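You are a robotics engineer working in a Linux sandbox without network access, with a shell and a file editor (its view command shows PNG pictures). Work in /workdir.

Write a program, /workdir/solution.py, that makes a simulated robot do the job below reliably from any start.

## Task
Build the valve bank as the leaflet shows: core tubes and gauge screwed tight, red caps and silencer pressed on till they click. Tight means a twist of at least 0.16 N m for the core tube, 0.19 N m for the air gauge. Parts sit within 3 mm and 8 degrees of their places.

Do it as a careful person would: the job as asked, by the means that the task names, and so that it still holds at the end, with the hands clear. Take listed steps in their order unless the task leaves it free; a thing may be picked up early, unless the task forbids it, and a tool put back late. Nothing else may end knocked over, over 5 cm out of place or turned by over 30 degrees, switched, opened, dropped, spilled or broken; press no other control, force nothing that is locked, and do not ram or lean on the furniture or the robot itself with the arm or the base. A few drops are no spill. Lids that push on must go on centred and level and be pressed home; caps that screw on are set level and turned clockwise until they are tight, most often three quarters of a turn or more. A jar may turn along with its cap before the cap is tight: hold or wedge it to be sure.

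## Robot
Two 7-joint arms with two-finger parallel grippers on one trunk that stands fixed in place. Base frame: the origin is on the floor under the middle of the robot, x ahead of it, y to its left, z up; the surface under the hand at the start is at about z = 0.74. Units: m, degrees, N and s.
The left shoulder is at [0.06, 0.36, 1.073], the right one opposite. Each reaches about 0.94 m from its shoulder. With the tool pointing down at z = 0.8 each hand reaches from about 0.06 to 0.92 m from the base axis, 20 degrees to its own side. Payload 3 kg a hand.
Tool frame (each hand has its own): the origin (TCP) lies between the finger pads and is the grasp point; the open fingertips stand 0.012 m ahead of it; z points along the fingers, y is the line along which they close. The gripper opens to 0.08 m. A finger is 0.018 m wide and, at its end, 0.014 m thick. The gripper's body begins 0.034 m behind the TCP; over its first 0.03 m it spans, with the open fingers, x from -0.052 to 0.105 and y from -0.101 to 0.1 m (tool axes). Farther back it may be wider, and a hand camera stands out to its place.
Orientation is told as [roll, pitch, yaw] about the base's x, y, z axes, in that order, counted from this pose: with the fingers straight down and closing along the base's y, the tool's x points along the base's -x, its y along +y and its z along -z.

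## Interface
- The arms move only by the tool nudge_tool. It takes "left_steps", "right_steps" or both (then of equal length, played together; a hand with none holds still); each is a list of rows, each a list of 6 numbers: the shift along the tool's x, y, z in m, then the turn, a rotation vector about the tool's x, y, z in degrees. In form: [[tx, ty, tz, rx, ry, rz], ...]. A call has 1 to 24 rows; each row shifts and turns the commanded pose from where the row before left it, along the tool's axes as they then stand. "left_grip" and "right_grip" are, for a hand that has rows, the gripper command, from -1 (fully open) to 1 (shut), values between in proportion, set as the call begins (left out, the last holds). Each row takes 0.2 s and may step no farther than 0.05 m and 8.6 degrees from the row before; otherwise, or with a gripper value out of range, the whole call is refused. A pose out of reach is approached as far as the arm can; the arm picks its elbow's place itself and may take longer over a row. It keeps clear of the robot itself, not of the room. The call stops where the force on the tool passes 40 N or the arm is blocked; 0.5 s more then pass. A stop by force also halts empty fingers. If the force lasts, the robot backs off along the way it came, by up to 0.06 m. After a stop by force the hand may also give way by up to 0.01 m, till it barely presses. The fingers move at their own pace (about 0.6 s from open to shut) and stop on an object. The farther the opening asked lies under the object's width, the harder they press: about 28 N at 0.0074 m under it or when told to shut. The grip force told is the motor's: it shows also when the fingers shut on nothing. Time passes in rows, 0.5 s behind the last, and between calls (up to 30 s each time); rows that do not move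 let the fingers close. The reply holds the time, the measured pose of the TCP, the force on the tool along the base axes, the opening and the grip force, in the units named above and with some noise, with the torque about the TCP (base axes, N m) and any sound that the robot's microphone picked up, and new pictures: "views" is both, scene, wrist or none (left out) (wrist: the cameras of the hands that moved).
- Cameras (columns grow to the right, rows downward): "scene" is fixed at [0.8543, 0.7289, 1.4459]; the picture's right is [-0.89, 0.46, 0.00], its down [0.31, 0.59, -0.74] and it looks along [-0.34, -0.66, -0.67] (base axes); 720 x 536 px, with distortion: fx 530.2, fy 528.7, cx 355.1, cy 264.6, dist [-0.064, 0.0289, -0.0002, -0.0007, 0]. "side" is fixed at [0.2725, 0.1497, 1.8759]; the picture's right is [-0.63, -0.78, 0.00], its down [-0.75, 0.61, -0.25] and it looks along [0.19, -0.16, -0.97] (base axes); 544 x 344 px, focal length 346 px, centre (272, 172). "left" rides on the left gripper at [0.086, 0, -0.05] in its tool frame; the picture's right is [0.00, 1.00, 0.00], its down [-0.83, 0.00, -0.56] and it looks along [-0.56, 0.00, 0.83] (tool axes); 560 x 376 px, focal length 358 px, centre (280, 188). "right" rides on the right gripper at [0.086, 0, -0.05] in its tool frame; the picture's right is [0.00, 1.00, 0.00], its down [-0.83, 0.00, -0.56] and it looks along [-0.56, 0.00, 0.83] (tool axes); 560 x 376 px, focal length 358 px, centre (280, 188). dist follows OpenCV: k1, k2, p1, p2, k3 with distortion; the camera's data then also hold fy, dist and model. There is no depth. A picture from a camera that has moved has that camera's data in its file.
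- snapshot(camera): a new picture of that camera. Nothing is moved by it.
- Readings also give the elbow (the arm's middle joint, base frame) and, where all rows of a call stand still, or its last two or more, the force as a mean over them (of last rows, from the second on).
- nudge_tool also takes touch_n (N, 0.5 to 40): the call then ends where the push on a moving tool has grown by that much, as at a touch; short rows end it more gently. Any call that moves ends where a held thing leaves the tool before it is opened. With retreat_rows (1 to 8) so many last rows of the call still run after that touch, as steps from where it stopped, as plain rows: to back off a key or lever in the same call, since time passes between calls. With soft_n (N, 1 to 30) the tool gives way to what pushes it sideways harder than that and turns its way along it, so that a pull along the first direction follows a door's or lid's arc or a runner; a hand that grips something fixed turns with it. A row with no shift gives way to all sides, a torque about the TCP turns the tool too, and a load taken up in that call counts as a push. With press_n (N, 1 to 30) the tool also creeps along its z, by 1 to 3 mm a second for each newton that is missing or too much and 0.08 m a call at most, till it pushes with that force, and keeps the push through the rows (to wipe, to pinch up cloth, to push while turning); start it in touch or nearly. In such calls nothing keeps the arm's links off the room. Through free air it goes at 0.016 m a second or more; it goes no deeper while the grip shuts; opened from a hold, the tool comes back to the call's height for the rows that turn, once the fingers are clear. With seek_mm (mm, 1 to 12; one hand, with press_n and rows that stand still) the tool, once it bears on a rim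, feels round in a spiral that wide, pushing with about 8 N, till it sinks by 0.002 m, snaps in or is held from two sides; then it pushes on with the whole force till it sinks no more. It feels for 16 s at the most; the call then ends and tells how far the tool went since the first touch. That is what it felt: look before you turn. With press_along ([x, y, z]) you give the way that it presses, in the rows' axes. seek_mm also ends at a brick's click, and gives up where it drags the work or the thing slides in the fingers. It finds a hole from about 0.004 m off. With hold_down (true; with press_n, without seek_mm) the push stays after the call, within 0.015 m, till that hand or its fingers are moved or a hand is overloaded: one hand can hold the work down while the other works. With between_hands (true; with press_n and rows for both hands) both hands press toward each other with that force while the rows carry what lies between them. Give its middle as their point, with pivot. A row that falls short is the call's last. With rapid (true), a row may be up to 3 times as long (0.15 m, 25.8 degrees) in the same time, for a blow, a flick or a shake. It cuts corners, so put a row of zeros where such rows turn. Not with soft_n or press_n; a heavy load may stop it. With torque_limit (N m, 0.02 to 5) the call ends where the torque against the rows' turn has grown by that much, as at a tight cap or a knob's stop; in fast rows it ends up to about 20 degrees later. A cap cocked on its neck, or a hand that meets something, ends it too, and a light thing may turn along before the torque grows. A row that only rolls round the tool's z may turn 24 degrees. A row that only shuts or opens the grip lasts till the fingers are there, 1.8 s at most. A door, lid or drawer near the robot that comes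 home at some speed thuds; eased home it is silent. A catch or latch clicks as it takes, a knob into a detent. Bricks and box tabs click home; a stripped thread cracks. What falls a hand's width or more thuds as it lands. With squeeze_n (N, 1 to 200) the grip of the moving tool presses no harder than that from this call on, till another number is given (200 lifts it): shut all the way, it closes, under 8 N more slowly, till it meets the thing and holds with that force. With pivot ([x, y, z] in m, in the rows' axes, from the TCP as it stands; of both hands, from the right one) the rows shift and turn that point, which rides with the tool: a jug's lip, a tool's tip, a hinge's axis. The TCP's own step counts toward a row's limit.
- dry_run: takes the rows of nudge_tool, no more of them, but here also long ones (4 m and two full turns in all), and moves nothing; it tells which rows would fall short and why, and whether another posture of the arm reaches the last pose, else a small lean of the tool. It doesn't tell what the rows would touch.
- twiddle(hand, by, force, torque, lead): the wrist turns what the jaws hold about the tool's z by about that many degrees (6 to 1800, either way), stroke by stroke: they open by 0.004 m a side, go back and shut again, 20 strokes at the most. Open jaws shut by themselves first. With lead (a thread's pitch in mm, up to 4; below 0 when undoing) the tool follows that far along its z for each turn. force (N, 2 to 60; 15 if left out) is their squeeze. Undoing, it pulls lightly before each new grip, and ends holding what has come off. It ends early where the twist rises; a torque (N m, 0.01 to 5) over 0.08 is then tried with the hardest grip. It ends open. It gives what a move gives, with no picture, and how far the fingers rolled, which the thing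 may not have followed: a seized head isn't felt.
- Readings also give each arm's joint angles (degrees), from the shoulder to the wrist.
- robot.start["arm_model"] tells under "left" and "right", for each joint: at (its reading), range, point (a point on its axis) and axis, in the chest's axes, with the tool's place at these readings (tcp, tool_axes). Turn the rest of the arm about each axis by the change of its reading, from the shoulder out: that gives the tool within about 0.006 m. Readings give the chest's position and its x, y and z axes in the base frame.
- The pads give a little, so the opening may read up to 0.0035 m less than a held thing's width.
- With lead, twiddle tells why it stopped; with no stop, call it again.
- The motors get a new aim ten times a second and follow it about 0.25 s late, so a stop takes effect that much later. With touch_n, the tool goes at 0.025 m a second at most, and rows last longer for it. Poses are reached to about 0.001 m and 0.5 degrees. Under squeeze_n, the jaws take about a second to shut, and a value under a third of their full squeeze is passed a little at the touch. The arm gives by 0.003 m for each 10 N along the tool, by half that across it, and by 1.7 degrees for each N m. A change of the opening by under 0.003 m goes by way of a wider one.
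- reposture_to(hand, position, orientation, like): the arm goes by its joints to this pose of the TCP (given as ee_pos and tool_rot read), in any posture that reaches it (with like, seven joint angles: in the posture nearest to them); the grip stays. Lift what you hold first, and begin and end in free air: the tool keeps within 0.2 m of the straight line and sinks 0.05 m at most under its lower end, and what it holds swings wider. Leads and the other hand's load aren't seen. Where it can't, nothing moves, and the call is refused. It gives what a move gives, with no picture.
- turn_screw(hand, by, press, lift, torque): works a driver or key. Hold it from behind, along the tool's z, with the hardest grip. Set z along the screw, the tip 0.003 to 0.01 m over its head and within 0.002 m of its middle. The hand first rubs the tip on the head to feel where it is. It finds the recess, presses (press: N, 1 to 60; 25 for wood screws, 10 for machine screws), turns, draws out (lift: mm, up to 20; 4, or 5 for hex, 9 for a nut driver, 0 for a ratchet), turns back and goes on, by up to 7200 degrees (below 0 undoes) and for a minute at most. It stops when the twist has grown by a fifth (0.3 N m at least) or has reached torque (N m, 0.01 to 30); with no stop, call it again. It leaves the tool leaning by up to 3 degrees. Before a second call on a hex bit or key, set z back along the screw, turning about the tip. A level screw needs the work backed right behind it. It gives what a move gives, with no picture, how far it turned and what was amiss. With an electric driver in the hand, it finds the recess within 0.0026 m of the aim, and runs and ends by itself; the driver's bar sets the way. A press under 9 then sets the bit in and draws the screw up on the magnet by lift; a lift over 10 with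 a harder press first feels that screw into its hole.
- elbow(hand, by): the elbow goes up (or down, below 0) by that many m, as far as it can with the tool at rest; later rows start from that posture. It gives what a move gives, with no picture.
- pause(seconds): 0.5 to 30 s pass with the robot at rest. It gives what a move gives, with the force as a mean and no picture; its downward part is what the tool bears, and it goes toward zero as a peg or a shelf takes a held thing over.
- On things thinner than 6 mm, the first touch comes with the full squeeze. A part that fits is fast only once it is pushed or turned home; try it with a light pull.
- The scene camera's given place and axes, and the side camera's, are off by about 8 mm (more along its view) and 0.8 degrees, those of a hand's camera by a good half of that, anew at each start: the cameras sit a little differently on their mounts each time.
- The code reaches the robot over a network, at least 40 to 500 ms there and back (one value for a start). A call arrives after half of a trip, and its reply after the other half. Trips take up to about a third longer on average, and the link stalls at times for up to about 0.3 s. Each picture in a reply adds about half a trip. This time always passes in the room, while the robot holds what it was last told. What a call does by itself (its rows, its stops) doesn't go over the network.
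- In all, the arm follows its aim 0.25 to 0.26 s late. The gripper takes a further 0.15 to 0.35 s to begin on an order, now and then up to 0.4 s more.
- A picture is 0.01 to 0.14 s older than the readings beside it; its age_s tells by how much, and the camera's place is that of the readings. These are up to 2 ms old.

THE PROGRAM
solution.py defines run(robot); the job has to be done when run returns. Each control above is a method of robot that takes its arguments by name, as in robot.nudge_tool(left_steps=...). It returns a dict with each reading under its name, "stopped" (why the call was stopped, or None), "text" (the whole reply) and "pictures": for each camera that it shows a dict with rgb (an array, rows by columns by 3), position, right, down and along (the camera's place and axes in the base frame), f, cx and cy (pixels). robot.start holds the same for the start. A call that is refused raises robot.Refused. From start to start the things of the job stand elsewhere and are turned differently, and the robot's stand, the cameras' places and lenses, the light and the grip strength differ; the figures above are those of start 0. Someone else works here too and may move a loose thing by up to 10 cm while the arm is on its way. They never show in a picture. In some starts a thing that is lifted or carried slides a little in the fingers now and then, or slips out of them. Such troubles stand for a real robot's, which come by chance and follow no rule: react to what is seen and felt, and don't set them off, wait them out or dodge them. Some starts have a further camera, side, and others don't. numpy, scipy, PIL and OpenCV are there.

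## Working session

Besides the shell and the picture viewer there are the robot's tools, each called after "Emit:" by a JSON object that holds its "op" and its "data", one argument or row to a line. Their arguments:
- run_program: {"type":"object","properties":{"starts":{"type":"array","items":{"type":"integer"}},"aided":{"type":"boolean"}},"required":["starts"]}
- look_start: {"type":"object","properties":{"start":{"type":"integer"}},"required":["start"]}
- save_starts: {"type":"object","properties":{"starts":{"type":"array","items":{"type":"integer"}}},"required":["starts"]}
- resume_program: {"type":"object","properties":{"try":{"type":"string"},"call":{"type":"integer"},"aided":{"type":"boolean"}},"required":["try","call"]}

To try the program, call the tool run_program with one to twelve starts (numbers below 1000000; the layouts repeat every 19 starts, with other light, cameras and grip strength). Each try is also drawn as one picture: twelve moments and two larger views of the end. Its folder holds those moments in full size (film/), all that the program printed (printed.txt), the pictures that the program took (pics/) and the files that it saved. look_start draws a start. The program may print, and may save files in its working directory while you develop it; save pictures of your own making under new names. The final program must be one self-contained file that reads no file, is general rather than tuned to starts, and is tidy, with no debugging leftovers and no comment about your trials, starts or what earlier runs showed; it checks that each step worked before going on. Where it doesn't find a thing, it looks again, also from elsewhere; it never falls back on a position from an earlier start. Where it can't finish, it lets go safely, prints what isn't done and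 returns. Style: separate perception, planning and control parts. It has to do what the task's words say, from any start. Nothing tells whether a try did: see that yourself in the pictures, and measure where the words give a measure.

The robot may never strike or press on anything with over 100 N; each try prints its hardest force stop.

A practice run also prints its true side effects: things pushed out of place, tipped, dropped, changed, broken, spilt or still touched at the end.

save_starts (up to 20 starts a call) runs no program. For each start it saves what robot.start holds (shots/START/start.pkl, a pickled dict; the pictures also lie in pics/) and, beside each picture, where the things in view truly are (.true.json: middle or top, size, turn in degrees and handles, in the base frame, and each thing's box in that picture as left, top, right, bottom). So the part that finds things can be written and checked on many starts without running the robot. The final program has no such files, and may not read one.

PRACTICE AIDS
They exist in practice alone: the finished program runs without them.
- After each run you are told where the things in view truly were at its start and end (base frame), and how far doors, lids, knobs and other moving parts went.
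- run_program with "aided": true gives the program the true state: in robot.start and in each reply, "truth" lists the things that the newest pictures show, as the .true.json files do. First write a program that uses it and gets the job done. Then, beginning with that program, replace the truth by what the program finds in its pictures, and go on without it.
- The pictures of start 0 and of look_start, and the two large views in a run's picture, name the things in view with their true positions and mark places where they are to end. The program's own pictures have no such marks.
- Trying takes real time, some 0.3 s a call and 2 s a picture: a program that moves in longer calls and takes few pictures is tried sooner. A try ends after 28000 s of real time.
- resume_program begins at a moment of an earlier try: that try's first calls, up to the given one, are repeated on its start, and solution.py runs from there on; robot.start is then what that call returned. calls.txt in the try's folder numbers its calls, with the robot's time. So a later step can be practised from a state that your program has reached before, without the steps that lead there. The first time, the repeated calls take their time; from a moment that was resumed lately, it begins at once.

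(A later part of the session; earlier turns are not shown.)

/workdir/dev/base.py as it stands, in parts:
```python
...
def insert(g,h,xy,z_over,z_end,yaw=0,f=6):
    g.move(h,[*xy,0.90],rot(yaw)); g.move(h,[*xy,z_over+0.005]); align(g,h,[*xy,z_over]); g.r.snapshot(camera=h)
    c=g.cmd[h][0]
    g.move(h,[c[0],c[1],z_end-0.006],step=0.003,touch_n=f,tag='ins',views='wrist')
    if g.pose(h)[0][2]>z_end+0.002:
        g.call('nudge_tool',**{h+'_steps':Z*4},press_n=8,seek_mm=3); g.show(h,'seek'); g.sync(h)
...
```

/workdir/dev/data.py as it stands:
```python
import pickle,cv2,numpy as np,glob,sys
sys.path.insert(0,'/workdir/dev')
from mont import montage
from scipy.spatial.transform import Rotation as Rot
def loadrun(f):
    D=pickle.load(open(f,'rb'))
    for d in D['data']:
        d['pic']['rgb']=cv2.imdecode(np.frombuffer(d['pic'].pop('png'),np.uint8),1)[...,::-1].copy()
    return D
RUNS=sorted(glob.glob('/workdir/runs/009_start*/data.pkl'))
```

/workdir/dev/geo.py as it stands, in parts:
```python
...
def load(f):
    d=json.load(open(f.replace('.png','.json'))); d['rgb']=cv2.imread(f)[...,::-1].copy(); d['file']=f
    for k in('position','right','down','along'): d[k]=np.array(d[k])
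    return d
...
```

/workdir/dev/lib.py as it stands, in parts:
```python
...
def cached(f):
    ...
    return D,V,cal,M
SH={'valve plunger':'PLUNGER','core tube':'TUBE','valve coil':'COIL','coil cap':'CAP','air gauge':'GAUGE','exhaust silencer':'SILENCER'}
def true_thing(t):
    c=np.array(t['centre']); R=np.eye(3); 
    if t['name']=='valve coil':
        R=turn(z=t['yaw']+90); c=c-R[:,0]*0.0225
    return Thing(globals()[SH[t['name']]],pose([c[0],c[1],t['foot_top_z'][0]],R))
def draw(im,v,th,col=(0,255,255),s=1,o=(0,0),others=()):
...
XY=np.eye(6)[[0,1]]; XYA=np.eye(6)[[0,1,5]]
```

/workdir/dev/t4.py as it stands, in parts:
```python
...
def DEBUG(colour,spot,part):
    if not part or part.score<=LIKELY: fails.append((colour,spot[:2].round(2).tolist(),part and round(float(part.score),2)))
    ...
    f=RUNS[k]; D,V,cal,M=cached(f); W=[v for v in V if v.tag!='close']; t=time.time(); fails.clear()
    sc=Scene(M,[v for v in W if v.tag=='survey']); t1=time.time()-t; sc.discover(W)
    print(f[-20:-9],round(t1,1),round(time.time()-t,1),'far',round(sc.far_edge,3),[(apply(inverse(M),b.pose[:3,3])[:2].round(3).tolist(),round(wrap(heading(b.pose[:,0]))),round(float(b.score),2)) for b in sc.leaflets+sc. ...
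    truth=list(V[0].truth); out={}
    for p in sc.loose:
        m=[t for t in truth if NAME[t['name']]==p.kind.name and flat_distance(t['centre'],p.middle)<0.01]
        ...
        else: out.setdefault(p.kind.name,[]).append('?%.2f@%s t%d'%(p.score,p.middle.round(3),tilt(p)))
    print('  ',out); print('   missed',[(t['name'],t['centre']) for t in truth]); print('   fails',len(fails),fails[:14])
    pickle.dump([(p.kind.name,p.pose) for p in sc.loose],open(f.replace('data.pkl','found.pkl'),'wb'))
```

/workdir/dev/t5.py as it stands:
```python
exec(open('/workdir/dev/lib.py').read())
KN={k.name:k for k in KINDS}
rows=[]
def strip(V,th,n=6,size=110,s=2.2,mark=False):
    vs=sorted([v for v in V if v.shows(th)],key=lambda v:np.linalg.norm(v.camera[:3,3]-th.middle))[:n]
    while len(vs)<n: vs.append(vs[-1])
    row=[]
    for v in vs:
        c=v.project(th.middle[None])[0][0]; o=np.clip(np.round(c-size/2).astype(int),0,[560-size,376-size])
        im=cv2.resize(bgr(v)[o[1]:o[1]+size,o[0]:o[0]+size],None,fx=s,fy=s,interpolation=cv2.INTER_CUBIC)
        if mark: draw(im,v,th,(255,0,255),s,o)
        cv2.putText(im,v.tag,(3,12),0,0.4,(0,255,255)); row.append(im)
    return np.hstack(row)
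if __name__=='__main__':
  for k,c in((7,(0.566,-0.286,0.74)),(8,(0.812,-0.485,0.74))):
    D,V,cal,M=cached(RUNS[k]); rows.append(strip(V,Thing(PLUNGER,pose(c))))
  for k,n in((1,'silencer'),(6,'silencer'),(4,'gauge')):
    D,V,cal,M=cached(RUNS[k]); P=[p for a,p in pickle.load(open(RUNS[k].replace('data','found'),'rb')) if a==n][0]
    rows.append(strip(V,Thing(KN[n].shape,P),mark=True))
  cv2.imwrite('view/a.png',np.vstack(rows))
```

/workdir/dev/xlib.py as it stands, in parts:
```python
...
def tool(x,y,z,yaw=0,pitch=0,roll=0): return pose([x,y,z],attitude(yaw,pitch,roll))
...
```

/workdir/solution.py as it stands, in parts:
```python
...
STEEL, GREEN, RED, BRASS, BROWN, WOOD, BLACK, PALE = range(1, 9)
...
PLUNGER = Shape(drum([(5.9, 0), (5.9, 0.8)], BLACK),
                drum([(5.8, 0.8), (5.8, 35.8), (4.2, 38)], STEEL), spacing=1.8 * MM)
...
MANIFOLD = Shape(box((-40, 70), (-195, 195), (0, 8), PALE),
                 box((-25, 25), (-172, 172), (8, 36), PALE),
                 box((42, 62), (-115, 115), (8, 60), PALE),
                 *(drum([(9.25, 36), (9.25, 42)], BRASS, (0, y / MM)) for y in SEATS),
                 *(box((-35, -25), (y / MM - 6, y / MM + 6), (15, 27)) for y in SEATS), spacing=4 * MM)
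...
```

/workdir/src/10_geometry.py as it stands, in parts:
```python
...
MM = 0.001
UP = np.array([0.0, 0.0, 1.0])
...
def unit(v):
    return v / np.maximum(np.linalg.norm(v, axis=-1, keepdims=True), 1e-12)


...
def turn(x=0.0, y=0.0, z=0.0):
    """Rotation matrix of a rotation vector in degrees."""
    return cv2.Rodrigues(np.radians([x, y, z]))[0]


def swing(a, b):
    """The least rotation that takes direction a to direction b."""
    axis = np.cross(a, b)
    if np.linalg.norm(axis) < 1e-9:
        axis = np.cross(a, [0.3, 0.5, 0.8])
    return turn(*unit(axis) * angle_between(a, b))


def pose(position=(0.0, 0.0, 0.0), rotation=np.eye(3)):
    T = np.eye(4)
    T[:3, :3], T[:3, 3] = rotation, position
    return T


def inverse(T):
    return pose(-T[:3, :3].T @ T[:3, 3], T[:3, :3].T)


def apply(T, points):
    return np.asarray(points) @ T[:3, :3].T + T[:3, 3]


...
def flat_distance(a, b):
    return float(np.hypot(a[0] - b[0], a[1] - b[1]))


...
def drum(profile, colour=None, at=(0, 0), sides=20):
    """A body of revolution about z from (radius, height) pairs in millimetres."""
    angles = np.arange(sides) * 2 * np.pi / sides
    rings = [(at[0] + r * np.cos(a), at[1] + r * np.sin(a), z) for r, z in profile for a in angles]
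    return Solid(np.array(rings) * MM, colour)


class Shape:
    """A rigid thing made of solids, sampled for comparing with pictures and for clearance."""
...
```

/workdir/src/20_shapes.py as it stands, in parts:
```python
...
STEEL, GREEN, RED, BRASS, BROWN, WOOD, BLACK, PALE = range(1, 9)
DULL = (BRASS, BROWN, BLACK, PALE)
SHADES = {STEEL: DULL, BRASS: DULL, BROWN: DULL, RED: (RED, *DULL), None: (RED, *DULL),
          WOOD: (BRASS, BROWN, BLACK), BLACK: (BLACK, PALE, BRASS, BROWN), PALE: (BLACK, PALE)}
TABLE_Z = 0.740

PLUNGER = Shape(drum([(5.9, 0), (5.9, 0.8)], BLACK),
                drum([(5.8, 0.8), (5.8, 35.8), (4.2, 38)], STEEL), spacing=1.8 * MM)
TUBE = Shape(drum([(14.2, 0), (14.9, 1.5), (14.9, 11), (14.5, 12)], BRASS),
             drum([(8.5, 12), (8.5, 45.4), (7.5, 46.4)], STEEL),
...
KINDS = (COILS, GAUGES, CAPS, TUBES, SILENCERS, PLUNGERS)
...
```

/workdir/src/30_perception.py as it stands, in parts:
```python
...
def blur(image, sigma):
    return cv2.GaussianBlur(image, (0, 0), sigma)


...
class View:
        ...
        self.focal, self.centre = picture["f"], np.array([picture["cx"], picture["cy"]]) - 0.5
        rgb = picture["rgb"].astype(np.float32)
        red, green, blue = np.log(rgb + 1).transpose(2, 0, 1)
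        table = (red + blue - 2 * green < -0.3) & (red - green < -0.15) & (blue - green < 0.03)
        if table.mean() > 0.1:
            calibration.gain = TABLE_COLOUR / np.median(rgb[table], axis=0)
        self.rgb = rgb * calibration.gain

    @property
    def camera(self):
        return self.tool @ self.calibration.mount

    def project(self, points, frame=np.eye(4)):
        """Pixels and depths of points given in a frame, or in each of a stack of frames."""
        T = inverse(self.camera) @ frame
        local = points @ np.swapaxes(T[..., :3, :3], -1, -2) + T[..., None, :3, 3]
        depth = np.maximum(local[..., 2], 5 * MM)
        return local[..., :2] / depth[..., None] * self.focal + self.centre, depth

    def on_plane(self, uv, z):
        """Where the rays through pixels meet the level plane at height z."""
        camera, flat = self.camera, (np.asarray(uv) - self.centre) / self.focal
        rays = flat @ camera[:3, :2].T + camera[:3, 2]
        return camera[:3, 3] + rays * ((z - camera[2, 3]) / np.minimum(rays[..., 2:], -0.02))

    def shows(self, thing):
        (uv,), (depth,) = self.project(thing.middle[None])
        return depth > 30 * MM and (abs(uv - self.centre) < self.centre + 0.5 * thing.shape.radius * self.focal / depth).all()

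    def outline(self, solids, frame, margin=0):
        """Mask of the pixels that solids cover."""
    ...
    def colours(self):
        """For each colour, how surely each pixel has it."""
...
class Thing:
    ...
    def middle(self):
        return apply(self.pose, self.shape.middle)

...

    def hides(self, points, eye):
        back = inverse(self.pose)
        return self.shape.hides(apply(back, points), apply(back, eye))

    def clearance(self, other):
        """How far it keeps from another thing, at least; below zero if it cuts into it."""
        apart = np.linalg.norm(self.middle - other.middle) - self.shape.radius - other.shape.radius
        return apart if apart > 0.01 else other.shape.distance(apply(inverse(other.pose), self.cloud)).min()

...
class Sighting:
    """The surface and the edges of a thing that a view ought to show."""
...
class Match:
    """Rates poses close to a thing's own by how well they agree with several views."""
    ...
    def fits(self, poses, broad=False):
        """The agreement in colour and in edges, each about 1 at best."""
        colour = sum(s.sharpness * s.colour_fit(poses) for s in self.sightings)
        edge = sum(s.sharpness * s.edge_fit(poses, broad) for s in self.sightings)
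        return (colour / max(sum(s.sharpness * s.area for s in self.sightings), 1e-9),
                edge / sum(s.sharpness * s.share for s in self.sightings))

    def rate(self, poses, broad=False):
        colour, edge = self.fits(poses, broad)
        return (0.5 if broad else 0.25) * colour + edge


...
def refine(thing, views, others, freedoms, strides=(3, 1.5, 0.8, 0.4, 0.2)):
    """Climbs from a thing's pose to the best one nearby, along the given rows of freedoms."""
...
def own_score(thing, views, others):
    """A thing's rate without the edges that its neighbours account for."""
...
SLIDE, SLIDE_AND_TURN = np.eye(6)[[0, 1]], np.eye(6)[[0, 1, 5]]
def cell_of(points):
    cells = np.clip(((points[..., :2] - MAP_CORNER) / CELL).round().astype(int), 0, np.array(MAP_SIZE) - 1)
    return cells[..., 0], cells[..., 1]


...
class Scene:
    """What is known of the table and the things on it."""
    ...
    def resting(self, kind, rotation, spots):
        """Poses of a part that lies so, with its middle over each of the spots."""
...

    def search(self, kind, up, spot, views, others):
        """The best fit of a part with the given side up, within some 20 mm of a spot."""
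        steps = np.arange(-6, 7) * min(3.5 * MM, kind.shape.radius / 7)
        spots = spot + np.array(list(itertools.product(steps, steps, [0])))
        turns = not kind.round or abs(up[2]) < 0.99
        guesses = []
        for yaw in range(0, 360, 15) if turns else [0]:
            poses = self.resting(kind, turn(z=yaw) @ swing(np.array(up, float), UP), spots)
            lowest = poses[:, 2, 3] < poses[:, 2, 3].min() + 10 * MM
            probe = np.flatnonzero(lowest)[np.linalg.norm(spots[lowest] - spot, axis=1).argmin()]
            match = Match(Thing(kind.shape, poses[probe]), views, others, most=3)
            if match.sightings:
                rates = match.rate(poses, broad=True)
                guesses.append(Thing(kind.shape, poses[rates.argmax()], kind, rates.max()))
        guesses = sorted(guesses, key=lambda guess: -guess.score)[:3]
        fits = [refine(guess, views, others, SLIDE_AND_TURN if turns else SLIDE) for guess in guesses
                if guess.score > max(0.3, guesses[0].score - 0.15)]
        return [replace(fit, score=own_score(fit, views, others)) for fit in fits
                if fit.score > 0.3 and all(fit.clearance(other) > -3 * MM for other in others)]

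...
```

View /workdir/view/a.png

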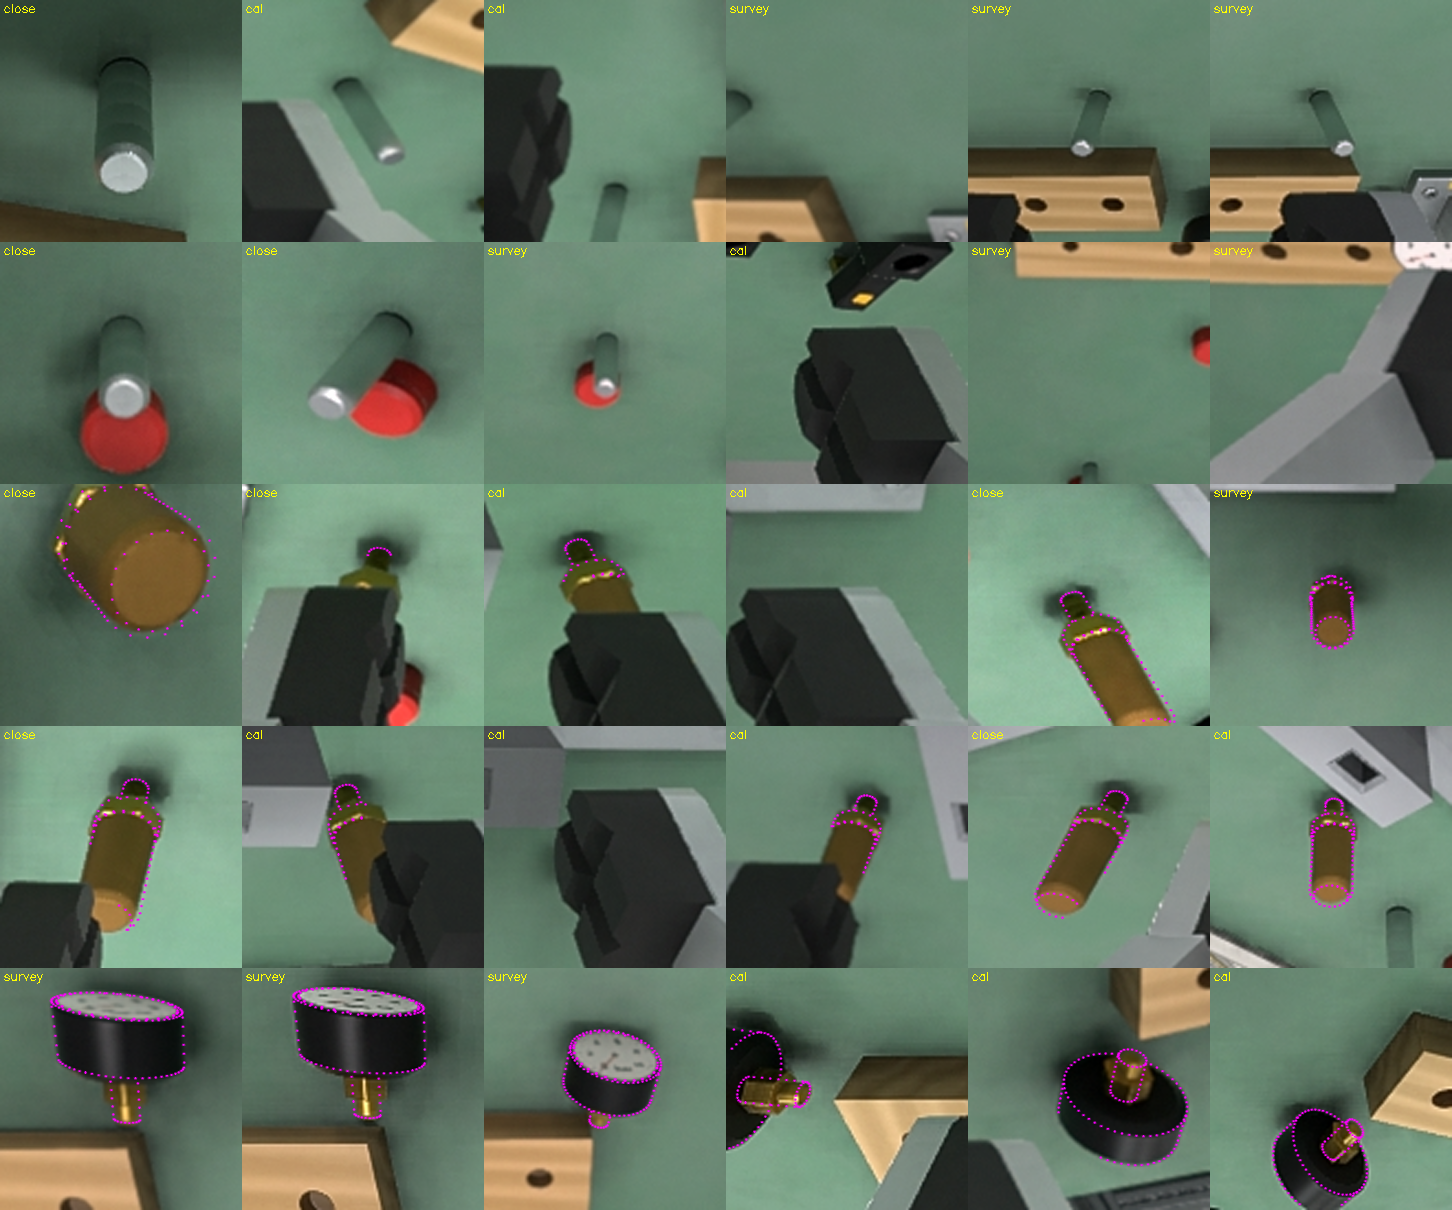

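```bash
cd /workdir; cat > dev/dims2.py <<'E'
exec(open('/workdir/dev/lib.py').read())
B={
'silencer':(lambda p:Shape(drum([(p[0],0),(p[0],p[1])],BRASS),drum([(p[2],p[1]),(p[2],p[3])],BRASS),drum([(p[4],p[3]),(p[5],p[6]),(p[7],p[8])],BROWN),spacing=2*MM),[3.5,12,9,17,7.6,7.3,41.5,6,43.5]),
'gauge':(lambda p:Shape(drum([(p[0],0),(p[0],p[1])],BRASS),drum([(p[2],p[1]),(p[2],p[3])],BRASS),drum([(p[4],p[3]),(p[4],p[5])],BLACK,sides=28),drum([(p[6],p[5]),(p[6],p[5]+.2)],PALE,sides=28),spacing=3*MM),[4.5,8,6.5,20,20.5,37.8,19]),
'plunger':(lambda p:Shape(drum([(p[0],0),(p[0],p[1])],BLACK),drum([(p[2],p[1]),(p[2],p[3]),(p[4],p[5])],STEEL),drum([(p[4],p[5]),(p[4],p[5]+.1)],PALE),spacing=1.8*MM),[5.9,1.5,5.8,35.8,4.2,37.8])}
name=sys.argv[1]; build,p=B[name]; p=np.array(p,float)
inst=[]
for f in RUNS:
    D,V,cal,M=cached(f); man=Thing(MANIFOLD,M)
    if name=='plunger': L=[true_thing(t).pose for t in V[-1].truth if t['name']=='valve plunger' and not t['tilt'] and t['foot_top_z'][0]<0.741]
    else: L=[P for n,P in pickle.load(open(f.replace('data','found'),'rb')) if n==name]
    for P in L:
        th=Thing(build(p),P); vs=sorted([v for v in V if v.shows(th) and Sighting(th,v).share>0.7],key=lambda v:np.linalg.norm(v.camera[:3,3]-th.middle))[:(2 if name=='plunger' else 4)]
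        if vs: inst.append([P,vs,man,P.copy()])
print(len(inst),sum(len(i[1]) for i in inst))
def total(p):
    sh=build(p); s=0
    for T,vs,man,_ in inst:
        m=Match(Thing(sh,T),vs,[])
        if m.sightings: s+=m.fits(T[None])[1][0]
    return s/len(inst)
for rnd,st in enumerate((0.6,0.3,0.3,0.15)):
    if name!='plunger':
        for i in inst: i[0]=refine(Thing(build(p),i[0]),i[1],[],XY if i[0][2,2]>.99 else XYA,(0.4,0.2)).pose
    best=total(p)
    for k in range(len(p)):
        for sg in(1,-1):
            n=0
            while n<4:
                q=p.copy(); q[k]+=sg*st; s=total(q)
                if s>best+1e-4: best,p=s,q; n+=1
                else: break
            if n: break
    print(name,round(best,3),p.round(2),flush=True)
if name=='plunger':
  sh=build(p); E=[]
  for T,vs,man,T0 in inst:
    v=vs[0]; r=refine(Thing(sh,T0),[v],[man],XY); E.append(v.tool[:3,:3].T@(r.pose[:3,3]-T0[:3,3])*1000)
  print('bias',np.mean(E,0).round(2),np.std(E,0).round(2))
E
(python dev/dims2.py silencer; python dev/dims2.py gauge) > /tmp/a.txt & python dev/dims2.py plunger; wait; cat /tmp/a.txt
```

```text
31 62
plunger 0.644 [ 5.9 -0.3  5.8 35.2  4.8 37.2]
9 35
silencer 0.615 [ 2.9 12.   9.  17.   7.6  7.3 41.5  6.  43.5]
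silencer 0.624 [ 2.9 12.   9.  17.3  7.9  7.3 41.5  6.  43.2]
silencer 0.634 [ 2.9 12.   8.7 17.6  7.9  7.3 41.5  6.3 42.9]
silencer 0.643 [ 3.05 11.85  8.55 17.75  8.05  7.15 41.65  6.15 42.9 ]
9 35
gauge 0.781 [ 3.3 10.4  4.7 19.4 19.3 38.4 19. ]
gauge 0.823 [ 3.3 10.4  4.7 18.5 19.3 38.4 19. ]
gauge 0.825 [ 3.3  9.8  4.7 18.5 19.3 38.4 19. ]
gauge 0.825 [ 3.3  9.8  4.7 18.5 19.3 38.4 19. ]Traceback (most recent call last):
  File "/workdir/dev/dims2.py", line 30, in <module>
    q=p.copy(); q[k]+=sg*st; s=total(q)
                               ~~~~~^^^
  File "/workdir/dev/dims2.py", line 17, in total
    sh=build(p); s=0
  File "/workdir/dev/dims2.py", line 5, in <lambda>
    'plunger':(lambda p:Shape(drum([(p[0],0),(p[0],p[1])],BLACK),drum([(p[2],p[1]),(p[2],p[3]),(p[4],p[5])],STEEL),drum([(p[4],p[5]),(p[4],p[5]+.1)],PALE),spacing=1.8*MM),[5.9,1.5,5.8,35.8,4.2,37.8])}
                              ~~~~^^^^^^^^^^^^^^^^^^^^^^^^^^^^^^
  File "/workdir/src/10_geometry.py", line 148, in drum
    return Solid(np.array(rings) * MM, colour)
  File "/workdir/src/10_geometry.py", line 95, in __init__
    hull = ConvexHull(corners)
  File "scipy/spatial/_qhull.pyx", line 2492, in scipy.spatial._qhull.ConvexHull.__init__
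  File "scipy/spatial/_qhull.pyx", line 356, in scipy.spatial._qhull._Qhull.__init__
scipy.spatial._qhull.QhullError: QH6154 Qhull precision error: Initial simplex is flat (facet 1 is coplanar with the interior point)

While executing:  | qhull i Qt
Options selected for Qhull 2020.2.r 2020/08/31:
  run-id 1749404314  incidence  Qtriangulate  _pre-merge  _zero-centrum
  _max-width 0.012  Error-roundoff 8.2e-18  _one-merge 5.7e-17
  _near-inside 2.9e-16  Visible-distance 1.6e-17  U-max-coplanar 1.6e-17
  Width-outside 3.3e-17  _wide-facet 9.8e-17  _maxoutside 6.5e-17

The input to qhull appears to be less than 3 dimensional, or a
computation has overflowed.

Qhull could not construct a clearly convex simplex from points:
- p28(v4): -0.0048 0.0035 5.6e-20
- p15(v3): -1.1e-18 -0.0059     0
- p0(v2): 0.0059     0     0
- p10(v1): -0.0059 7.2e-19     0

The center point is coplanar with a facet, or a vertex is coplanar
with a neighboring facet.  The maximum round off error for
computing distances is 8.2e-18.  The center point, facets and distances
to the center point are as follows:

center point -0.001193 -0.000608 1.388e-20

facet p15 p0 p10 distance= -1.4e-20
facet p28 p0 p10 distance= -2.4e-20
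facet p28 p15 p10 distance= -3.6e-20
facet p28 p15 p0 distance= -1.2e-20

These points either have a maximum or minimum x-coordinate, or
they maximize the determinant for k coordinates.  Trial points
are first selected from points that maximize a coordinate.

The min and max coordinates for each dimension are:
  0:   -0.0059    0.0059  difference= 0.0118
  1:   -0.0059    0.0059  difference= 0.0118
  2:         0  5.551e-20  difference= 5.551e-20

If the input should be full dimensional, you have several options that
may determine an initial simplex:
  - use 'QJ'  to joggle the input and make it full dimensional
  - use 'QbB' to scale the points to the unit cube
  - use 'QR0' to randomly rotate the input for different maximum points
  - use 'Qs'  to search all points for the initial simplex
  - use 'En'  to specify a maximum roundoff error less than 8.2e-18.
  - trace execution with 'T3' to see the determinant for each point.

If the input is lower dimensional:
  - use 'QJ' to joggle the input and make it full dimensional
  - use 'Qbk:0Bk:0' to delete coordinate k from the input.  You should
    pick the coordinate with the least range.  The hull will have the
    correct topology.
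  - determine the flat containing the points, rotate the points
    into a coordinate plane, and delete the other coordinates.
  - add one or more points to make the input full dimensional.
```

```bash
cd /workdir; python - <<'E'
p='src/20_shapes.py'; s=open(p).read()
a=s.index('PLUNGER = '); b=s.index('TUBE = ')
s=s[:a]+'''PLUNGER = Shape(drum([(5.9, 0), (5.9, 0.8)], BLACK),
                drum([(5.8, 0.8), (5.8, 35.4), (4.8, 37.3)], STEEL), spacing=1.8 * MM)
'''+s[b:]
a=s.index('GAUGE = '); b=s.index('SEATS = ')
s=s[:a]+'''GAUGE = Shape(drum([(3.5, 0), (3.5, 10)], BRASS),
              drum([(6, 10), (6, 18.5)], BRASS),
              drum([(19.5, 18.5), (19.5, 38.2)], BLACK, sides=28),
              drum([(19, 38.2), (19, 38.4)], PALE, sides=28), spacing=3 * MM)
SILENCER = Shape(drum([(3.1, 0), (3.1, 12)], BRASS),
                 drum([(8.6, 12), (8.6, 17.7)], BRASS),
                 drum([(8, 17.7), (7.2, 41.6), (6.1, 43)], BROWN), spacing=2 * MM)

'''+s[b:]
s=s.replace("RED: (RED, *DULL), None","RED: (RED, BRASS, BROWN, BLACK), None").replace("BLACK: (BLACK, PALE, BRASS, BROWN)","BLACK: DULL")
open(p,'w').write(s)

p='src/30_perception.py'; s=open(p).read()
a=s.index('    def search(self'); 
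s=s[:a]+'''    def search(self, kind, up, spots, views, others):
        """The best fits of a part with the given side up and its middle over one of the spots."""
        turns = not kind.round or abs(up[2]) < 0.99
        guesses = []
        for yaw in range(0, 360, 15) if turns else [0]:
            poses = self.resting(kind, turn(z=yaw) @ swing(np.array(up, float), UP), spots)
            low = np.flatnonzero(poses[:, 2, 3] < poses[:, 2, 3].min() + 10 * MM)
            probe = low[np.linalg.norm(spots[low] - spots[low].mean(axis=0), axis=1).argmin()]
            match = Match(Thing(kind.shape, poses[probe]), views, others, most=3)
            if match.sightings:
                rates = match.rate(poses, broad=True)
                guesses.append(Thing(kind.shape, poses[rates.argmax()], kind, rates.max()))
        guesses = sorted(guesses, key=lambda guess: -guess.score)[:3]
        fits = [refine(guess, views, others, guess.freedoms) for guess in guesses
                if guess.score > max(0.3, guesses[0].score - 0.15)]
        return [replace(fit, score=own_score(fit, views, others)) for fit in fits
                if fit.score > 0.3 and all(fit.clearance(other) > -3 * MM for other in others)]

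    def identify(self, kinds, foot, head, views):
        """The part that fits best along a ray; other rests are tried if standing fits badly.

        The ray meets the table at foot and passes over head 40 mm above it."""
        along = unit(head - foot + 1e-6)
        fits = []
        for rests in (slice(0, 1), slice(1, None)):
            for kind in kinds:
                step = min(3.5 * MM, kind.shape.radius / 7)
                spots = foot + np.array([a * along + b * np.cross(UP, along) for a, b in itertools.product(
                    np.arange(-5 * step, np.linalg.norm(head - foot) + 5 * step, step), np.arange(-5, 6) * step)])
                fits += [fit for up in kind.rests[rests] for fit in self.search(kind, up, spots, views, self.things)]
            if any(fit.score > SURE for fit in fits):
                break
        return max(fits, key=lambda fit: fit.score, default=None)

    def traces(self, colour, views, reach):
        """Blobs of a colour that no known thing accounts for, the largest first: (view, pixel)."""
        found = []
        for view in views:
            mask = view.colours[colour] * view.clear
            for thing in self.things:
                alike = [solid for solid in thing.shape.solids if colour in SHADES[solid.colour]]
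                mask = mask * ~view.outline(alike, thing.pose, margin=3)
            scale = view.focal / (view.camera[2, 3] - TABLE_Z) * 0.8
            density = blur(mask, (3 if colour == PALE else 5) * MM * scale)
            uv = np.argwhere((density == cv2.dilate(density, np.ones((9, 9)))) & (density > 0.3))[:, ::-1]
            found += [(density[v, u], view, (u, v)) for (u, v), spot in zip(uv, view.on_plane(uv, TABLE_Z + 0.02))
                      if self.inland[cell_of(spot)] > 8 * MM and np.linalg.norm(spot - view.camera[:3, 3]) < reach]
        return [trace[1:] for trace in sorted(found, key=lambda trace: -trace[0])]

    def discover(self, views, reach=0.55):
        """Adds the parts that the views show and that are not known yet."""
        for colour in (BLACK, RED, BRASS, BROWN, PALE):
            kinds = [kind for kind in KINDS if kind.telltale == colour or {kind.telltale, colour} == {BRASS, BROWN}]
            tried = []
            for view, (u, v) in self.traces(colour, views, reach):
                foot, head = (view.on_plane((u, v), TABLE_Z + z) * [1, 1, 0] for z in (0, 0.04))
                if any(flat_distance(foot + head, other) < 0.025 for other in tried) or any(
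                        view.outline(part.shape.solids, part.pose, margin=2)[v, u] for part in self.loose
                        if part.kind in kinds and flat_distance(head, part.middle) < 0.1):
                    continue
                tried.append(foot + head)
                part = self.identify(kinds, foot, head, views)
                DEBUG(colour, head, part)
                if part and part.score > LIKELY:
                    self.loose.append(part)

    def comb(self, kind, views):
        """Adds parts of a kind that stand or lie on the manifold, where colours don't give them away."""
        tile = np.array(list(itertools.product(np.arange(-5, 6) * 2.7 * MM, repeat=2)))
        for rests in (kind.rests[:1], kind.rests[1:2]):
            for corner, up in itertools.product(itertools.product(np.arange(-0.04, 0.08, 0.027),
                                                                  np.arange(-0.2, 0.21, 0.027)), rests):
                spots = apply(self.manifold.pose, np.insert(tile + corner, 2, 0, axis=1))
                fit = max(self.search(kind, up, spots, views, self.things), key=lambda fit: fit.score, default=None)
                if fit and fit.score > LIKELY:
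                    self.loose.append(fit)
            if not self.lacks(kind):
                return

    def parts(self, kind):
        """The loose parts of a kind, the surest first, and no more than can be left."""
        left = kind.count - sum(part.kind is kind for part in self.fitted)
        return sorted((part for part in self.loose if part.kind is kind), key=lambda part: -part.score)[:left]

    def lacks(self, kind):
        return len(self.parts(kind)) + sum(part.kind is kind for part in self.fitted) < kind.count


SURE, LIKELY = 0.66, 0.5
'''
s=s.replace('''    def hides(self, points, eye):
        back = inverse(self.pose)''','''    @property
    def freedoms(self):
        """The ways in which it can visibly move while it rests as it does."""
        return SLIDE if self.kind and self.kind.round and abs(self.pose[2, 2]) > 0.99 else SLIDE_AND_TURN

    def hides(self, points, eye):
        back = inverse(self.pose)''')
open(p,'w').write(s)
s=open('dev/t4.py').read()
s=s.replace("sc.discover(W)\n","sc.discover(W)\n    for kd in KINDS:\n        if sc.lacks(kd): t2=time.time(); sc.comb(kd,W); print('comb',kd.name,round(time.time()-t2))\n")
open('dev/t4.py','w').write(s)
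E
(python dev/t4.py 0 1 2 3 4 > /tmp/a.txt & python dev/t4.py 5 6 7 8 > /tmp/b.txt; wait); cat /tmp/a.txt /tmp/b.txt | cut -c1-700 | grep -v "^   fails" ; grep fails /tmp/a.txt /tmp/b.txt | cut -c1-330
```

```text
009_start19 4.7 21.0 far 1.044 [([0.241, 0.053], -9, 0.82), ([-0.035, 0.32], 0, 1.03), ([-0.035, -0.32], 0, 1.06)]
   {'coil': ['0.84/0.3', '0.89/0.2', '0.81/0.9', '0.89/0.4'], 'gauge': ['?1.03@[ 0.625 -0.168  0.767] t0'], 'cap': ['0.93/1.1', '1.01/0.8', '0.98/0.7', '0.98/1.0'], 'silencer': ['?0.72@[0.663 0.29  0.762] t0'], 'core tube': ['0.75/0.6', '0.81/0.5', '0.80/0.3', '0.83/0.2'], 'plunger': ['0.89/0.8', '1.04/0.6', '0.81/0.5', '0.67/0.5']}
   missed []
009_start21 2.3 18.3 far 1.044 [([0.224, 0.044], -10, 0.83), ([-0.035, 0.32], 0, 1.02), ([-0.035, -0.32], 0, 1.04)]
   {'coil': ['0.83/0.3', '0.76/0.8', '0.90/0.4', '0.79/0.2'], 'gauge': ['?1.04@[ 0.68  -0.501  0.759] t0'], 'cap': ['0.98/0.2', '0.96/0.6', '0.92/0.5', '0.94/0.6'], 'core tube': ['0.76/0.1', '0.81/0.2', '0.74/0.7', '0.72/0.7'], 'silencer': ['?0.83@[0.679 0.151 0.762] t0'], 'plunger': ['0.76/0.2', '0.89/0.6', '0.94/0.5', '0.79/1.3']}
   missed []
009_start24 2.4 26.5 far 1.042 [([0.229, -0.066], -10, 0.76), ([-0.035, 0.32], 0, 0.98), ([-0.035, -0.32], 0, 1.07)]
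   {'coil': ['0.64/0.6', '0.81/0.3', '0.87/0.3', '0.73/0.2'], 'gauge': ['?1.05@[ 0.732 -0.418  0.759] t0'], 'cap': ['0.99/0.9', '0.90/0.7', '0.93/0.1', '0.96/0.7'], 'core tube': ['0.81/0.3', '0.76/0.7', '0.68/0.6', '0.73/0.6'], 'silencer': ['?0.78@[0.726 0.186 0.762] t0'], 'plunger': ['0.60/0.7', '0.93/0.7', '0.80/0.8', '0.82/0.3', '?0.55@[0.847 0.115 0.759] t0']}
   missed []
comb plunger 98
009_start27 2.7 118.4 far 1.042 [([0.22, 0.011], 5, 0.75), ([-0.035, 0.32], -1, 1.06), ([-0.035, -0.32], 0, 1.08)]
   {'coil': ['0.83/0.6', '0.86/0.1', '0.84/0.5', '0.84/0.5'], 'gauge': ['?1.04@[ 0.634 -0.426  0.759] t0'], 'cap': ['1.04/0.6', '1.00/0.6', '0.95/0.5', '0.99/0.3'], 'core tube': ['0.85/0.7', '0.88/0.3', '0.79/0.4', '0.74/0.1'], 'silencer': ['?0.75@[0.724 0.216 0.762] t0'], 'plunger': ['0.93/0.2', '0.99/0.4', '0.94/0.5']}
   missed [('valve plunger', [0.607, -0.04, 0.767])]
009_start29 2.2 41.0 far 1.122 [([0.239, 0.104], 0, 0.82), ([-0.035, 0.32], 0, 1.09), ([-0.16, -0.225], 1, 1.06)]
   {'coil': ['0.83/0.3', '0.88/0.8', '0.71/0.7', '0.80/1.0'], 'gauge': ['?0.90@[ 0.453 -0.111  0.76 ] t90'], 'cap': ['0.96/0.5', '1.01/0.4', '0.99/0.5', '0.95/0.1'], 'core tube': ['0.76/0.3', '0.78/0.2', '0.75/0.3', '0.81/0.2'], 'silencer': ['?0.77@[0.687 0.492 0.762] t0'], 'plunger': ['0.87/0.3', '0.96/0.3', '0.74/0.4', '0.78/0.4']}
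   missed []
009_start32 4.0 44.6 far 1.092 [([0.218, -0.068], 0, 0.9), ([-0.035, 0.321], 0, 1.07), ([-0.035, -0.32], 0, 1.09)]
   {'coil': ['0.78/0.3', '0.80/0.1', '0.84/0.5', '0.83/0.6'], 'gauge': ['?1.07@[ 0.74  -0.386  0.759] t0'], 'cap': ['0.99/0.3', '0.91/0.2', '0.91/0.8', '0.99/0.2'], 'core tube': ['0.79/0.6', '0.84/0.5', '0.69/0.8', '0.75/0.5'], 'silencer': ['?0.72@[0.836 0.485 0.762] t0'], 'plunger': ['0.84/0.5', '0.59/1.5t90', '0.88/0.8', '0.78/1.0']}
   missed []
009_start34 2.2 23.4 far 1.042 [([0.232, 0.061], 8, 0.88), ([-0.035, 0.32], 0, 1.07), ([-0.034, -0.32], 0, 1.03)]
   {'coil': ['0.66/1.1', '0.77/0.9', '0.85/0.9', '0.80/0.1'], 'gauge': ['?0.97@[ 0.636 -0.43   0.759] t0'], 'cap': ['0.91/0.4', '0.91/0.5', '0.97/0.8', '0.91/0.2'], 'silencer': ['?0.72@[0.679 0.076 0.762] t0'], 'core tube': ['0.84/0.7', '0.81/0.7', '0.78/0.8', '0.77/0.5'], 'plunger': ['0.80/0.7', '0.69/0.8', '0.91/0.1', '0.86/0.7']}
   missed []
009_start36 2.1 86.5 far 1.126 [([0.249, -0.051], 6, 0.82), ([-0.035, 0.32], 0, 1.01), ([-0.035, -0.32], 0, 1.04)]
   {'coil': ['0.84/0.5', '0.76/1.0', '0.77/0.9', '0.77/0.2'], 'gauge': ['?1.06@[ 0.664 -0.226  0.759] t0'], 'cap': ['0.99/0.4', '0.90/0.2', '0.84/0.7', '0.96/0.2'], 'silencer': ['?0.65@[0.771 0.36  0.762] t0'], 'core tube': ['0.72/0.3', '0.77/0.3', '0.78/0.3', '0.61/0.6'], 'plunger': ['0.83/0.2', '0.70/0.6', '0.76/0.6', '0.86/0.9']}
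   missed []
009_start37 2.3 34.2 far 1.042 [([0.242, 0.055], 5, 0.79), ([-0.008, -0.323], -1, 1.06), ([-0.035, 0.32], 0, 1.1)]
   {'coil': ['0.83/0.6', '0.88/0.4', '0.78/0.8', '0.81/0.7'], 'gauge': ['?1.00@[ 0.543 -0.337  0.759] t0'], 'cap': ['0.99/0.2', '0.98/0.4', '0.78/0.5', '0.52/1.8t180'], 'core tube': ['0.79/0.5', '0.83/0.5', '0.66/0.7', '0.70/0.4'], 'silencer': ['?0.75@[0.668 0.104 0.762] t0'], 'plunger': ['0.82/0.1', '0.74/0.0', '0.91/0.6', '0.67/1.1']}
   missed []
/tmp/a.txt:   fails 5 [(8, [0.53, -0.1], None), (8, [0.51, -0.04], 0.39), (8, [0.51, -0.07], None), (8, [0.59, -0.44], None), (8, [0.41, -0.27], None)]
/tmp/a.txt:   fails 9 [(8, [0.52, -0.04], 0.25), (8, [0.51, -0.08], None), (8, [0.51, -0.06], None), (8, [0.59, -0.43], None), (8, [0.58, -0.45], None), (8, [0.57, -0.37], None), (8, [0.57, -0.39], None), (8, [0.52, -0.01], 0.28), (8, [0.51, -0.09], 0.14)]
/tmp/a.txt:   fails 9 [(8, [0.52, -0.07], None), (8, [0.43, -0.07], None), (8, [0.58, -0.38], None), (8, [0.58, -0.4], None), (8, [0.54, 0.28], None), (8, [0.54, 0.32], None), (8, [0.59, -0.44], None), (8, [0.58, 0.32], None), (8, [0.52, -0.04], 0.28)]
/tmp/a.txt:   fails 6 [(8, [0.61, -0.04], 0.34), (8, [0.52, 0.11], None), (8, [0.52, 0.06], 0.24), (8, [0.52, 0.14], None), (8, [0.44, 0.02], None), (8, [0.59, -0.35], None)]
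/tmp/a.txt:   fails 15 [(7, [0.39, 0.02], None), (7, [0.39, 0.04], None), (8, [0.4, 0.19], 0.31), (8, [0.39, -0.14], 0.49), (8, [0.39, -0.17], 0.49), (8, [0.39, -0.12], 0.46), (8, [0.4, 0.05], 0.4), (8, [0.6, 0.41], None), (8, [0.41, 0.12], None), (8, [0.6, 0.38], None), (8, [0.6, 0.34], None), (8, [0.6, -0.34], None), (8, [0.6,
/tmp/b.txt:   fails 28 [(7, [0.34, 0.09], None), (7, [0.34, 0.06], None), (3, [0.32, 0.65], None), (8, [0.34, 0.26], 0.41), (8, [0.34, -0.08], 0.44), (8, [0.36, 0.23], 0.43), (8, [0.36, 0.24], 0.45), (8, [0.36, 0.12], None), (8, [0.36, 0.08], None), (8, [0.36, 0.11], None), (8, [0.36, -0.07], 0.44), (8, [0.56, 0.02], None), (8, 
/tmp/b.txt:   fails 4 [(8, [0.52, -0.03], 0.24), (8, [0.58, 0.4], None), (8, [0.58, -0.44], None), (8, [0.58, -0.43], None)]
/tmp/b.txt:   fails 38 [(7, [0.39, -0.03], None), (7, [0.4, -0.07], None), (7, [0.38, -0.2], None), (7, [0.41, -0.19], None), (7, [0.41, -0.17], None), (7, [0.39, 0.12], None), (8, [0.39, 0.13], None), (8, [0.39, -0.18], None), (8, [0.4, 0.02], None), (8, [0.4, -0.04], None), (8, [0.56, -0.29], None), (8, [0.56, -0.28], None), (
/tmp/b.txt:   fails 13 [(7, [0.73, -0.25], -0.13), (8, [0.59, -0.47], None), (8, [0.59, -0.49], None), (8, [0.59, -0.45], None), (8, [0.58, -0.43], None), (8, [0.58, -0.39], None), (8, [0.58, -0.51], None), (8, [0.58, -0.42], None), (8, [0.58, -0.37], None), (8, [0.59, -0.52], None), (8, [0.6, -0.51], None), (8, [0.58, -0.35], N
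```

```bash
cd /workdir; cat > dev/t8.py <<'E'
exec(open('/workdir/dev/t5.py').read().split("if __name__")[0])
D,V,cal,M=cached(RUNS[3]); th=Thing(PLUNGER,pose([0.607,-0.040,0.748]),PLUNGERS); man=Thing(MANIFOLD,M)
r=refine(th,[v for v in V if v.tag!='close'],[man],SLIDE,(0.8,0.4)); print(r.pose[:3,3],r.score,r.clearance(man))
vs=sorted([v for v in V if v.shows(th)],key=lambda v:np.linalg.norm(v.camera[:3,3]-th.middle))
for v in vs[:12]:
    m=Match(th,[v],[man]); print(v.tag,round(np.linalg.norm(v.camera[:3,3]-th.middle),3),m.sightings and (round(m.sightings[0].share,2),np.round(m.fits(r.pose[None]),2).ravel(),round(own_score(r,[v],[man]),2)))
cv2.imwrite('view/a.png',np.vstack([strip(vs[:6],r,mark=True,size=80,s=3),strip(vs[6:12],r,mark=True,size=80,s=3)]))
E
python dev/t8.py
```

```text
[ 0.6082 -0.04    0.748 ] 0.6745980762543728 -0.00024386943855573412
close 0.152 (np.float64(0.78), array([0.99, 0.43]), np.float64(0.63))
cal 0.192 (np.float64(0.55), array([0.63, 0.55]), np.float64(0.4))
close 0.202 []
cal 0.213 (np.float64(0.85), array([0.98, 0.42]), np.float64(0.5))
cal 0.257 []
cal 0.264 (np.float64(0.53), array([0.99, 0.31]), np.float64(0.65))
cal 0.265 []
cal 0.268 (np.float64(0.66), array([0.99, 0.51]), np.float64(0.49))
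close 0.271 (np.float64(0.45), array([0.74, 0.68]), np.float64(0.62))
cal 0.276 (np.float64(0.65), array([0.89, 0.38]), np.float64(0.47))
cal 0.279 (np.float64(0.65), array([0.81, 0.43]), np.float64(0.67))
close 0.3 []
```

View /workdir/view/a.png

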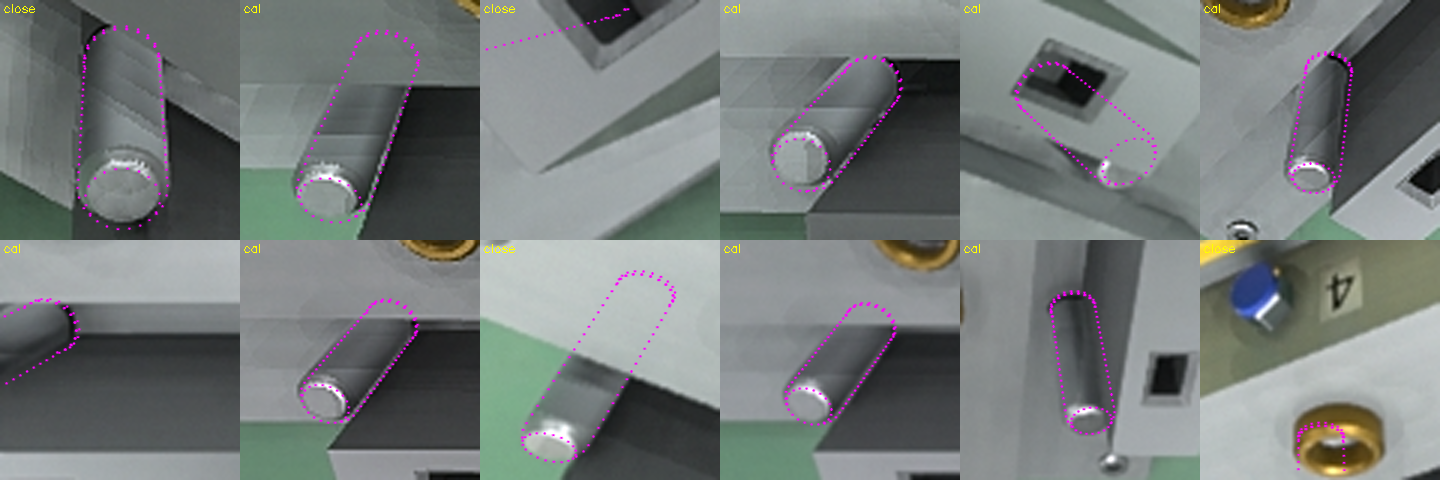

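```bash
cd /workdir; python - <<'E'
p='src/30_perception.py'; s=open(p).read()
s=s.replace('''                rates = match.rate(poses, broad=True)
                guesses.append(Thing(kind.shape, poses[rates.argmax()], kind, rates.max()))
''','''                rates = match.rate(poses, broad=True)
                for _ in range(1 if turns else 3):
                    guesses.append(Thing(kind.shape, poses[rates.argmax()], kind, rates.max()))
                    rates[np.linalg.norm(spots - spots[rates.argmax()], axis=1) < 6 * MM] = -1
''')
s=s.replace('''            found += [(density[v, u], view, (u, v)) for (u, v), spot in zip(uv, view.on_plane(uv, TABLE_Z + 0.02))
                      if self.inland[cell_of(spot)] > 8 * MM''','''            found += [(density[v, u], view, (u, v)) for (u, v), spot in zip(uv, view.on_plane(uv, TABLE_Z))
                      if self.inland[cell_of(spot)] > 8 * MM''')
a=s.index('    def comb('); b=s.index('    def parts(')
s=s[:a]+'''    def comb(self, kind, up, views):
        """Adds parts that rest on the manifold with the given side up, where no colour gives them away."""
        tile = np.array(list(itertools.product(np.arange(-5, 6) * 2.7 * MM, repeat=2)))
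        for corner in itertools.product(np.arange(-0.04, 0.08, 0.027), np.arange(-0.2, 0.21, 0.027)):
            spots = apply(self.manifold.pose, np.insert(tile + corner, 2, 0, axis=1))
            fit = max(self.search(kind, up, spots, views, self.things), key=lambda fit: fit.score, default=None)
            if fit and fit.score > LIKELY:
                self.loose.append(fit)

'''+s[b:]
s=s.replace("SURE, LIKELY = 0.66, 0.5","SURE, LIKELY = 0.66, 0.45")
open(p,'w').write(s)
s=open('dev/t4.py').read()
s=s.replace("sc.comb(kd,W)","sc.comb(kd,kd.rests[0],W)").replace("if sc.lacks(kd):","if sc.lacks(kd) or kd is PLUNGERS:")
s=s.replace("print('  ',out)","print('  ',out['plunger'],[x for k in out if k!='plunger' for x in out[k] if '?0' in x or 't' in x[3:] and x[0]!='?'])")
open('dev/t4.py','w').write(s)
E
(python dev/t4.py 0 1 2 3 4 > /tmp/a.txt & python dev/t4.py 5 6 7 8 > /tmp/b.txt; wait); cat /tmp/a.txt /tmp/b.txt | cut -c1-500 | grep -v "^   fails" | sed 's/far.*//'
```

```text
comb plunger 20
009_start19 6.9 48.2 
   ['0.89/0.8', '1.04/0.6', '0.81/0.5', '0.67/0.5'] ['?0.72@[0.663 0.29  0.762] t0']
   missed []
comb plunger 20
009_start21 2.6 42.8 
   ['0.76/0.2', '0.89/0.6', '0.94/0.5', '0.79/1.3'] ['?0.83@[0.679 0.151 0.762] t0']
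   missed []
comb plunger 19
009_start24 2.6 47.5 
   ['0.60/0.7', '0.93/0.7', '0.80/0.8', '0.82/0.3', '?0.81@[0.868 0.113 0.759] t0'] ['?0.78@[0.726 0.186 0.762] t0']
   missed []
comb plunger 20
009_start27 3.2 42.9 
   ['0.93/0.2', '0.99/0.4', '0.94/0.5', '0.48/1.6'] ['?0.75@[0.724 0.216 0.762] t0']
   missed []
comb plunger 22
009_start29 2.8 47.4 
   ['0.87/0.3', '0.96/0.3', '0.78/0.4', '0.74/0.7'] ['?0.90@[ 0.453 -0.111  0.76 ] t90', '?0.77@[0.687 0.492 0.762] t0']
   missed []
comb plunger 15
009_start32 6.5 51.2 
   ['0.84/0.5', '0.59/1.5t90', '0.88/0.8', '0.78/1.0'] ['?0.72@[0.836 0.485 0.762] t0']
   missed []
comb plunger 18
009_start34 2.4 41.5 
   ['0.80/0.7', '0.69/0.8', '0.91/0.1', '0.86/0.7'] ['?0.97@[ 0.636 -0.43   0.759] t0', '?0.72@[0.679 0.076 0.762] t0']
   missed []
comb plunger 24
009_start36 3.2 65.4 
   ['0.83/0.2', '0.70/0.6', '0.76/0.6'] ['?0.65@[0.771 0.36  0.762] t0']
   missed [('valve plunger', [0.566, -0.286, 0.759])]
comb plunger 19
009_start37 3.0 62.3 
   ['0.82/0.1', '0.74/0.0', '0.91/0.6', '0.67/1.1'] ['0.52/1.8t180', '?0.75@[0.668 0.104 0.762] t0']
   missed []
```

```bash
cd /workdir; cat > dev/t8.py <<'E'
exec(open('/workdir/dev/t5.py').read().split("if __name__")[0])
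D,V,cal,M=cached(RUNS[2]); th=Thing(PLUNGER,pose([0.868,0.113,0.74]),PLUNGERS)
W=[v for v in V if v.tag!='close']; sc=Scene(M,[v for v in W if v.tag=='survey'])
r1=strip(W,th,mark=True,size=80,s=3); print(th.clearance(sc.leaflets[0]),[(round(s.share,2),round(s.sharpness,1)) for s in Match(th,W,sc.things).sightings])
D,V,cal,M=cached(RUNS[7]); W=[v for v in V if v.tag!='close']; sc=Scene(M,[v for v in W if v.tag=='survey'])
KN={k.name:k for k in KINDS}
sc.loose=[Thing(KN[n].shape,P,KN[n],1) for n,P in pickle.load(open(RUNS[7].replace('data','found'),'rb'))]
for view,uv in sc.traces(PALE,W,0.55):
    foot, head = (view.on_plane(uv, TABLE_Z + z) * [1, 1, 0] for z in (0, 0.04))
    if flat_distance(head,(0.566,-0.286))<0.05:
        p=sc.identify([PLUNGERS],foot,head,W); print(view.tag,uv,foot.round(3),head.round(3),p and (p.middle.round(3),p.score))
cv2.imwrite('view/a.png',r1)
E
python dev/t8.py
```

```text
-0.0019089116165628105 [(np.float64(0.41), np.float64(3.5))]
survey (np.int64(439), np.int64(284)) [ 0.609 -0.262  0.   ] [ 0.562 -0.288  0.   ] None
survey (np.int64(158), np.int64(285)) [ 0.609 -0.304  0.   ] [ 0.562 -0.284  0.   ] None
survey (np.int64(488), np.int64(41)) [ 0.608 -0.295  0.   ] [ 0.599 -0.317  0.   ] None
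survey (np.int64(508), np.int64(42)) [ 0.608 -0.278  0.   ] [ 0.6   -0.302  0.   ] None
```

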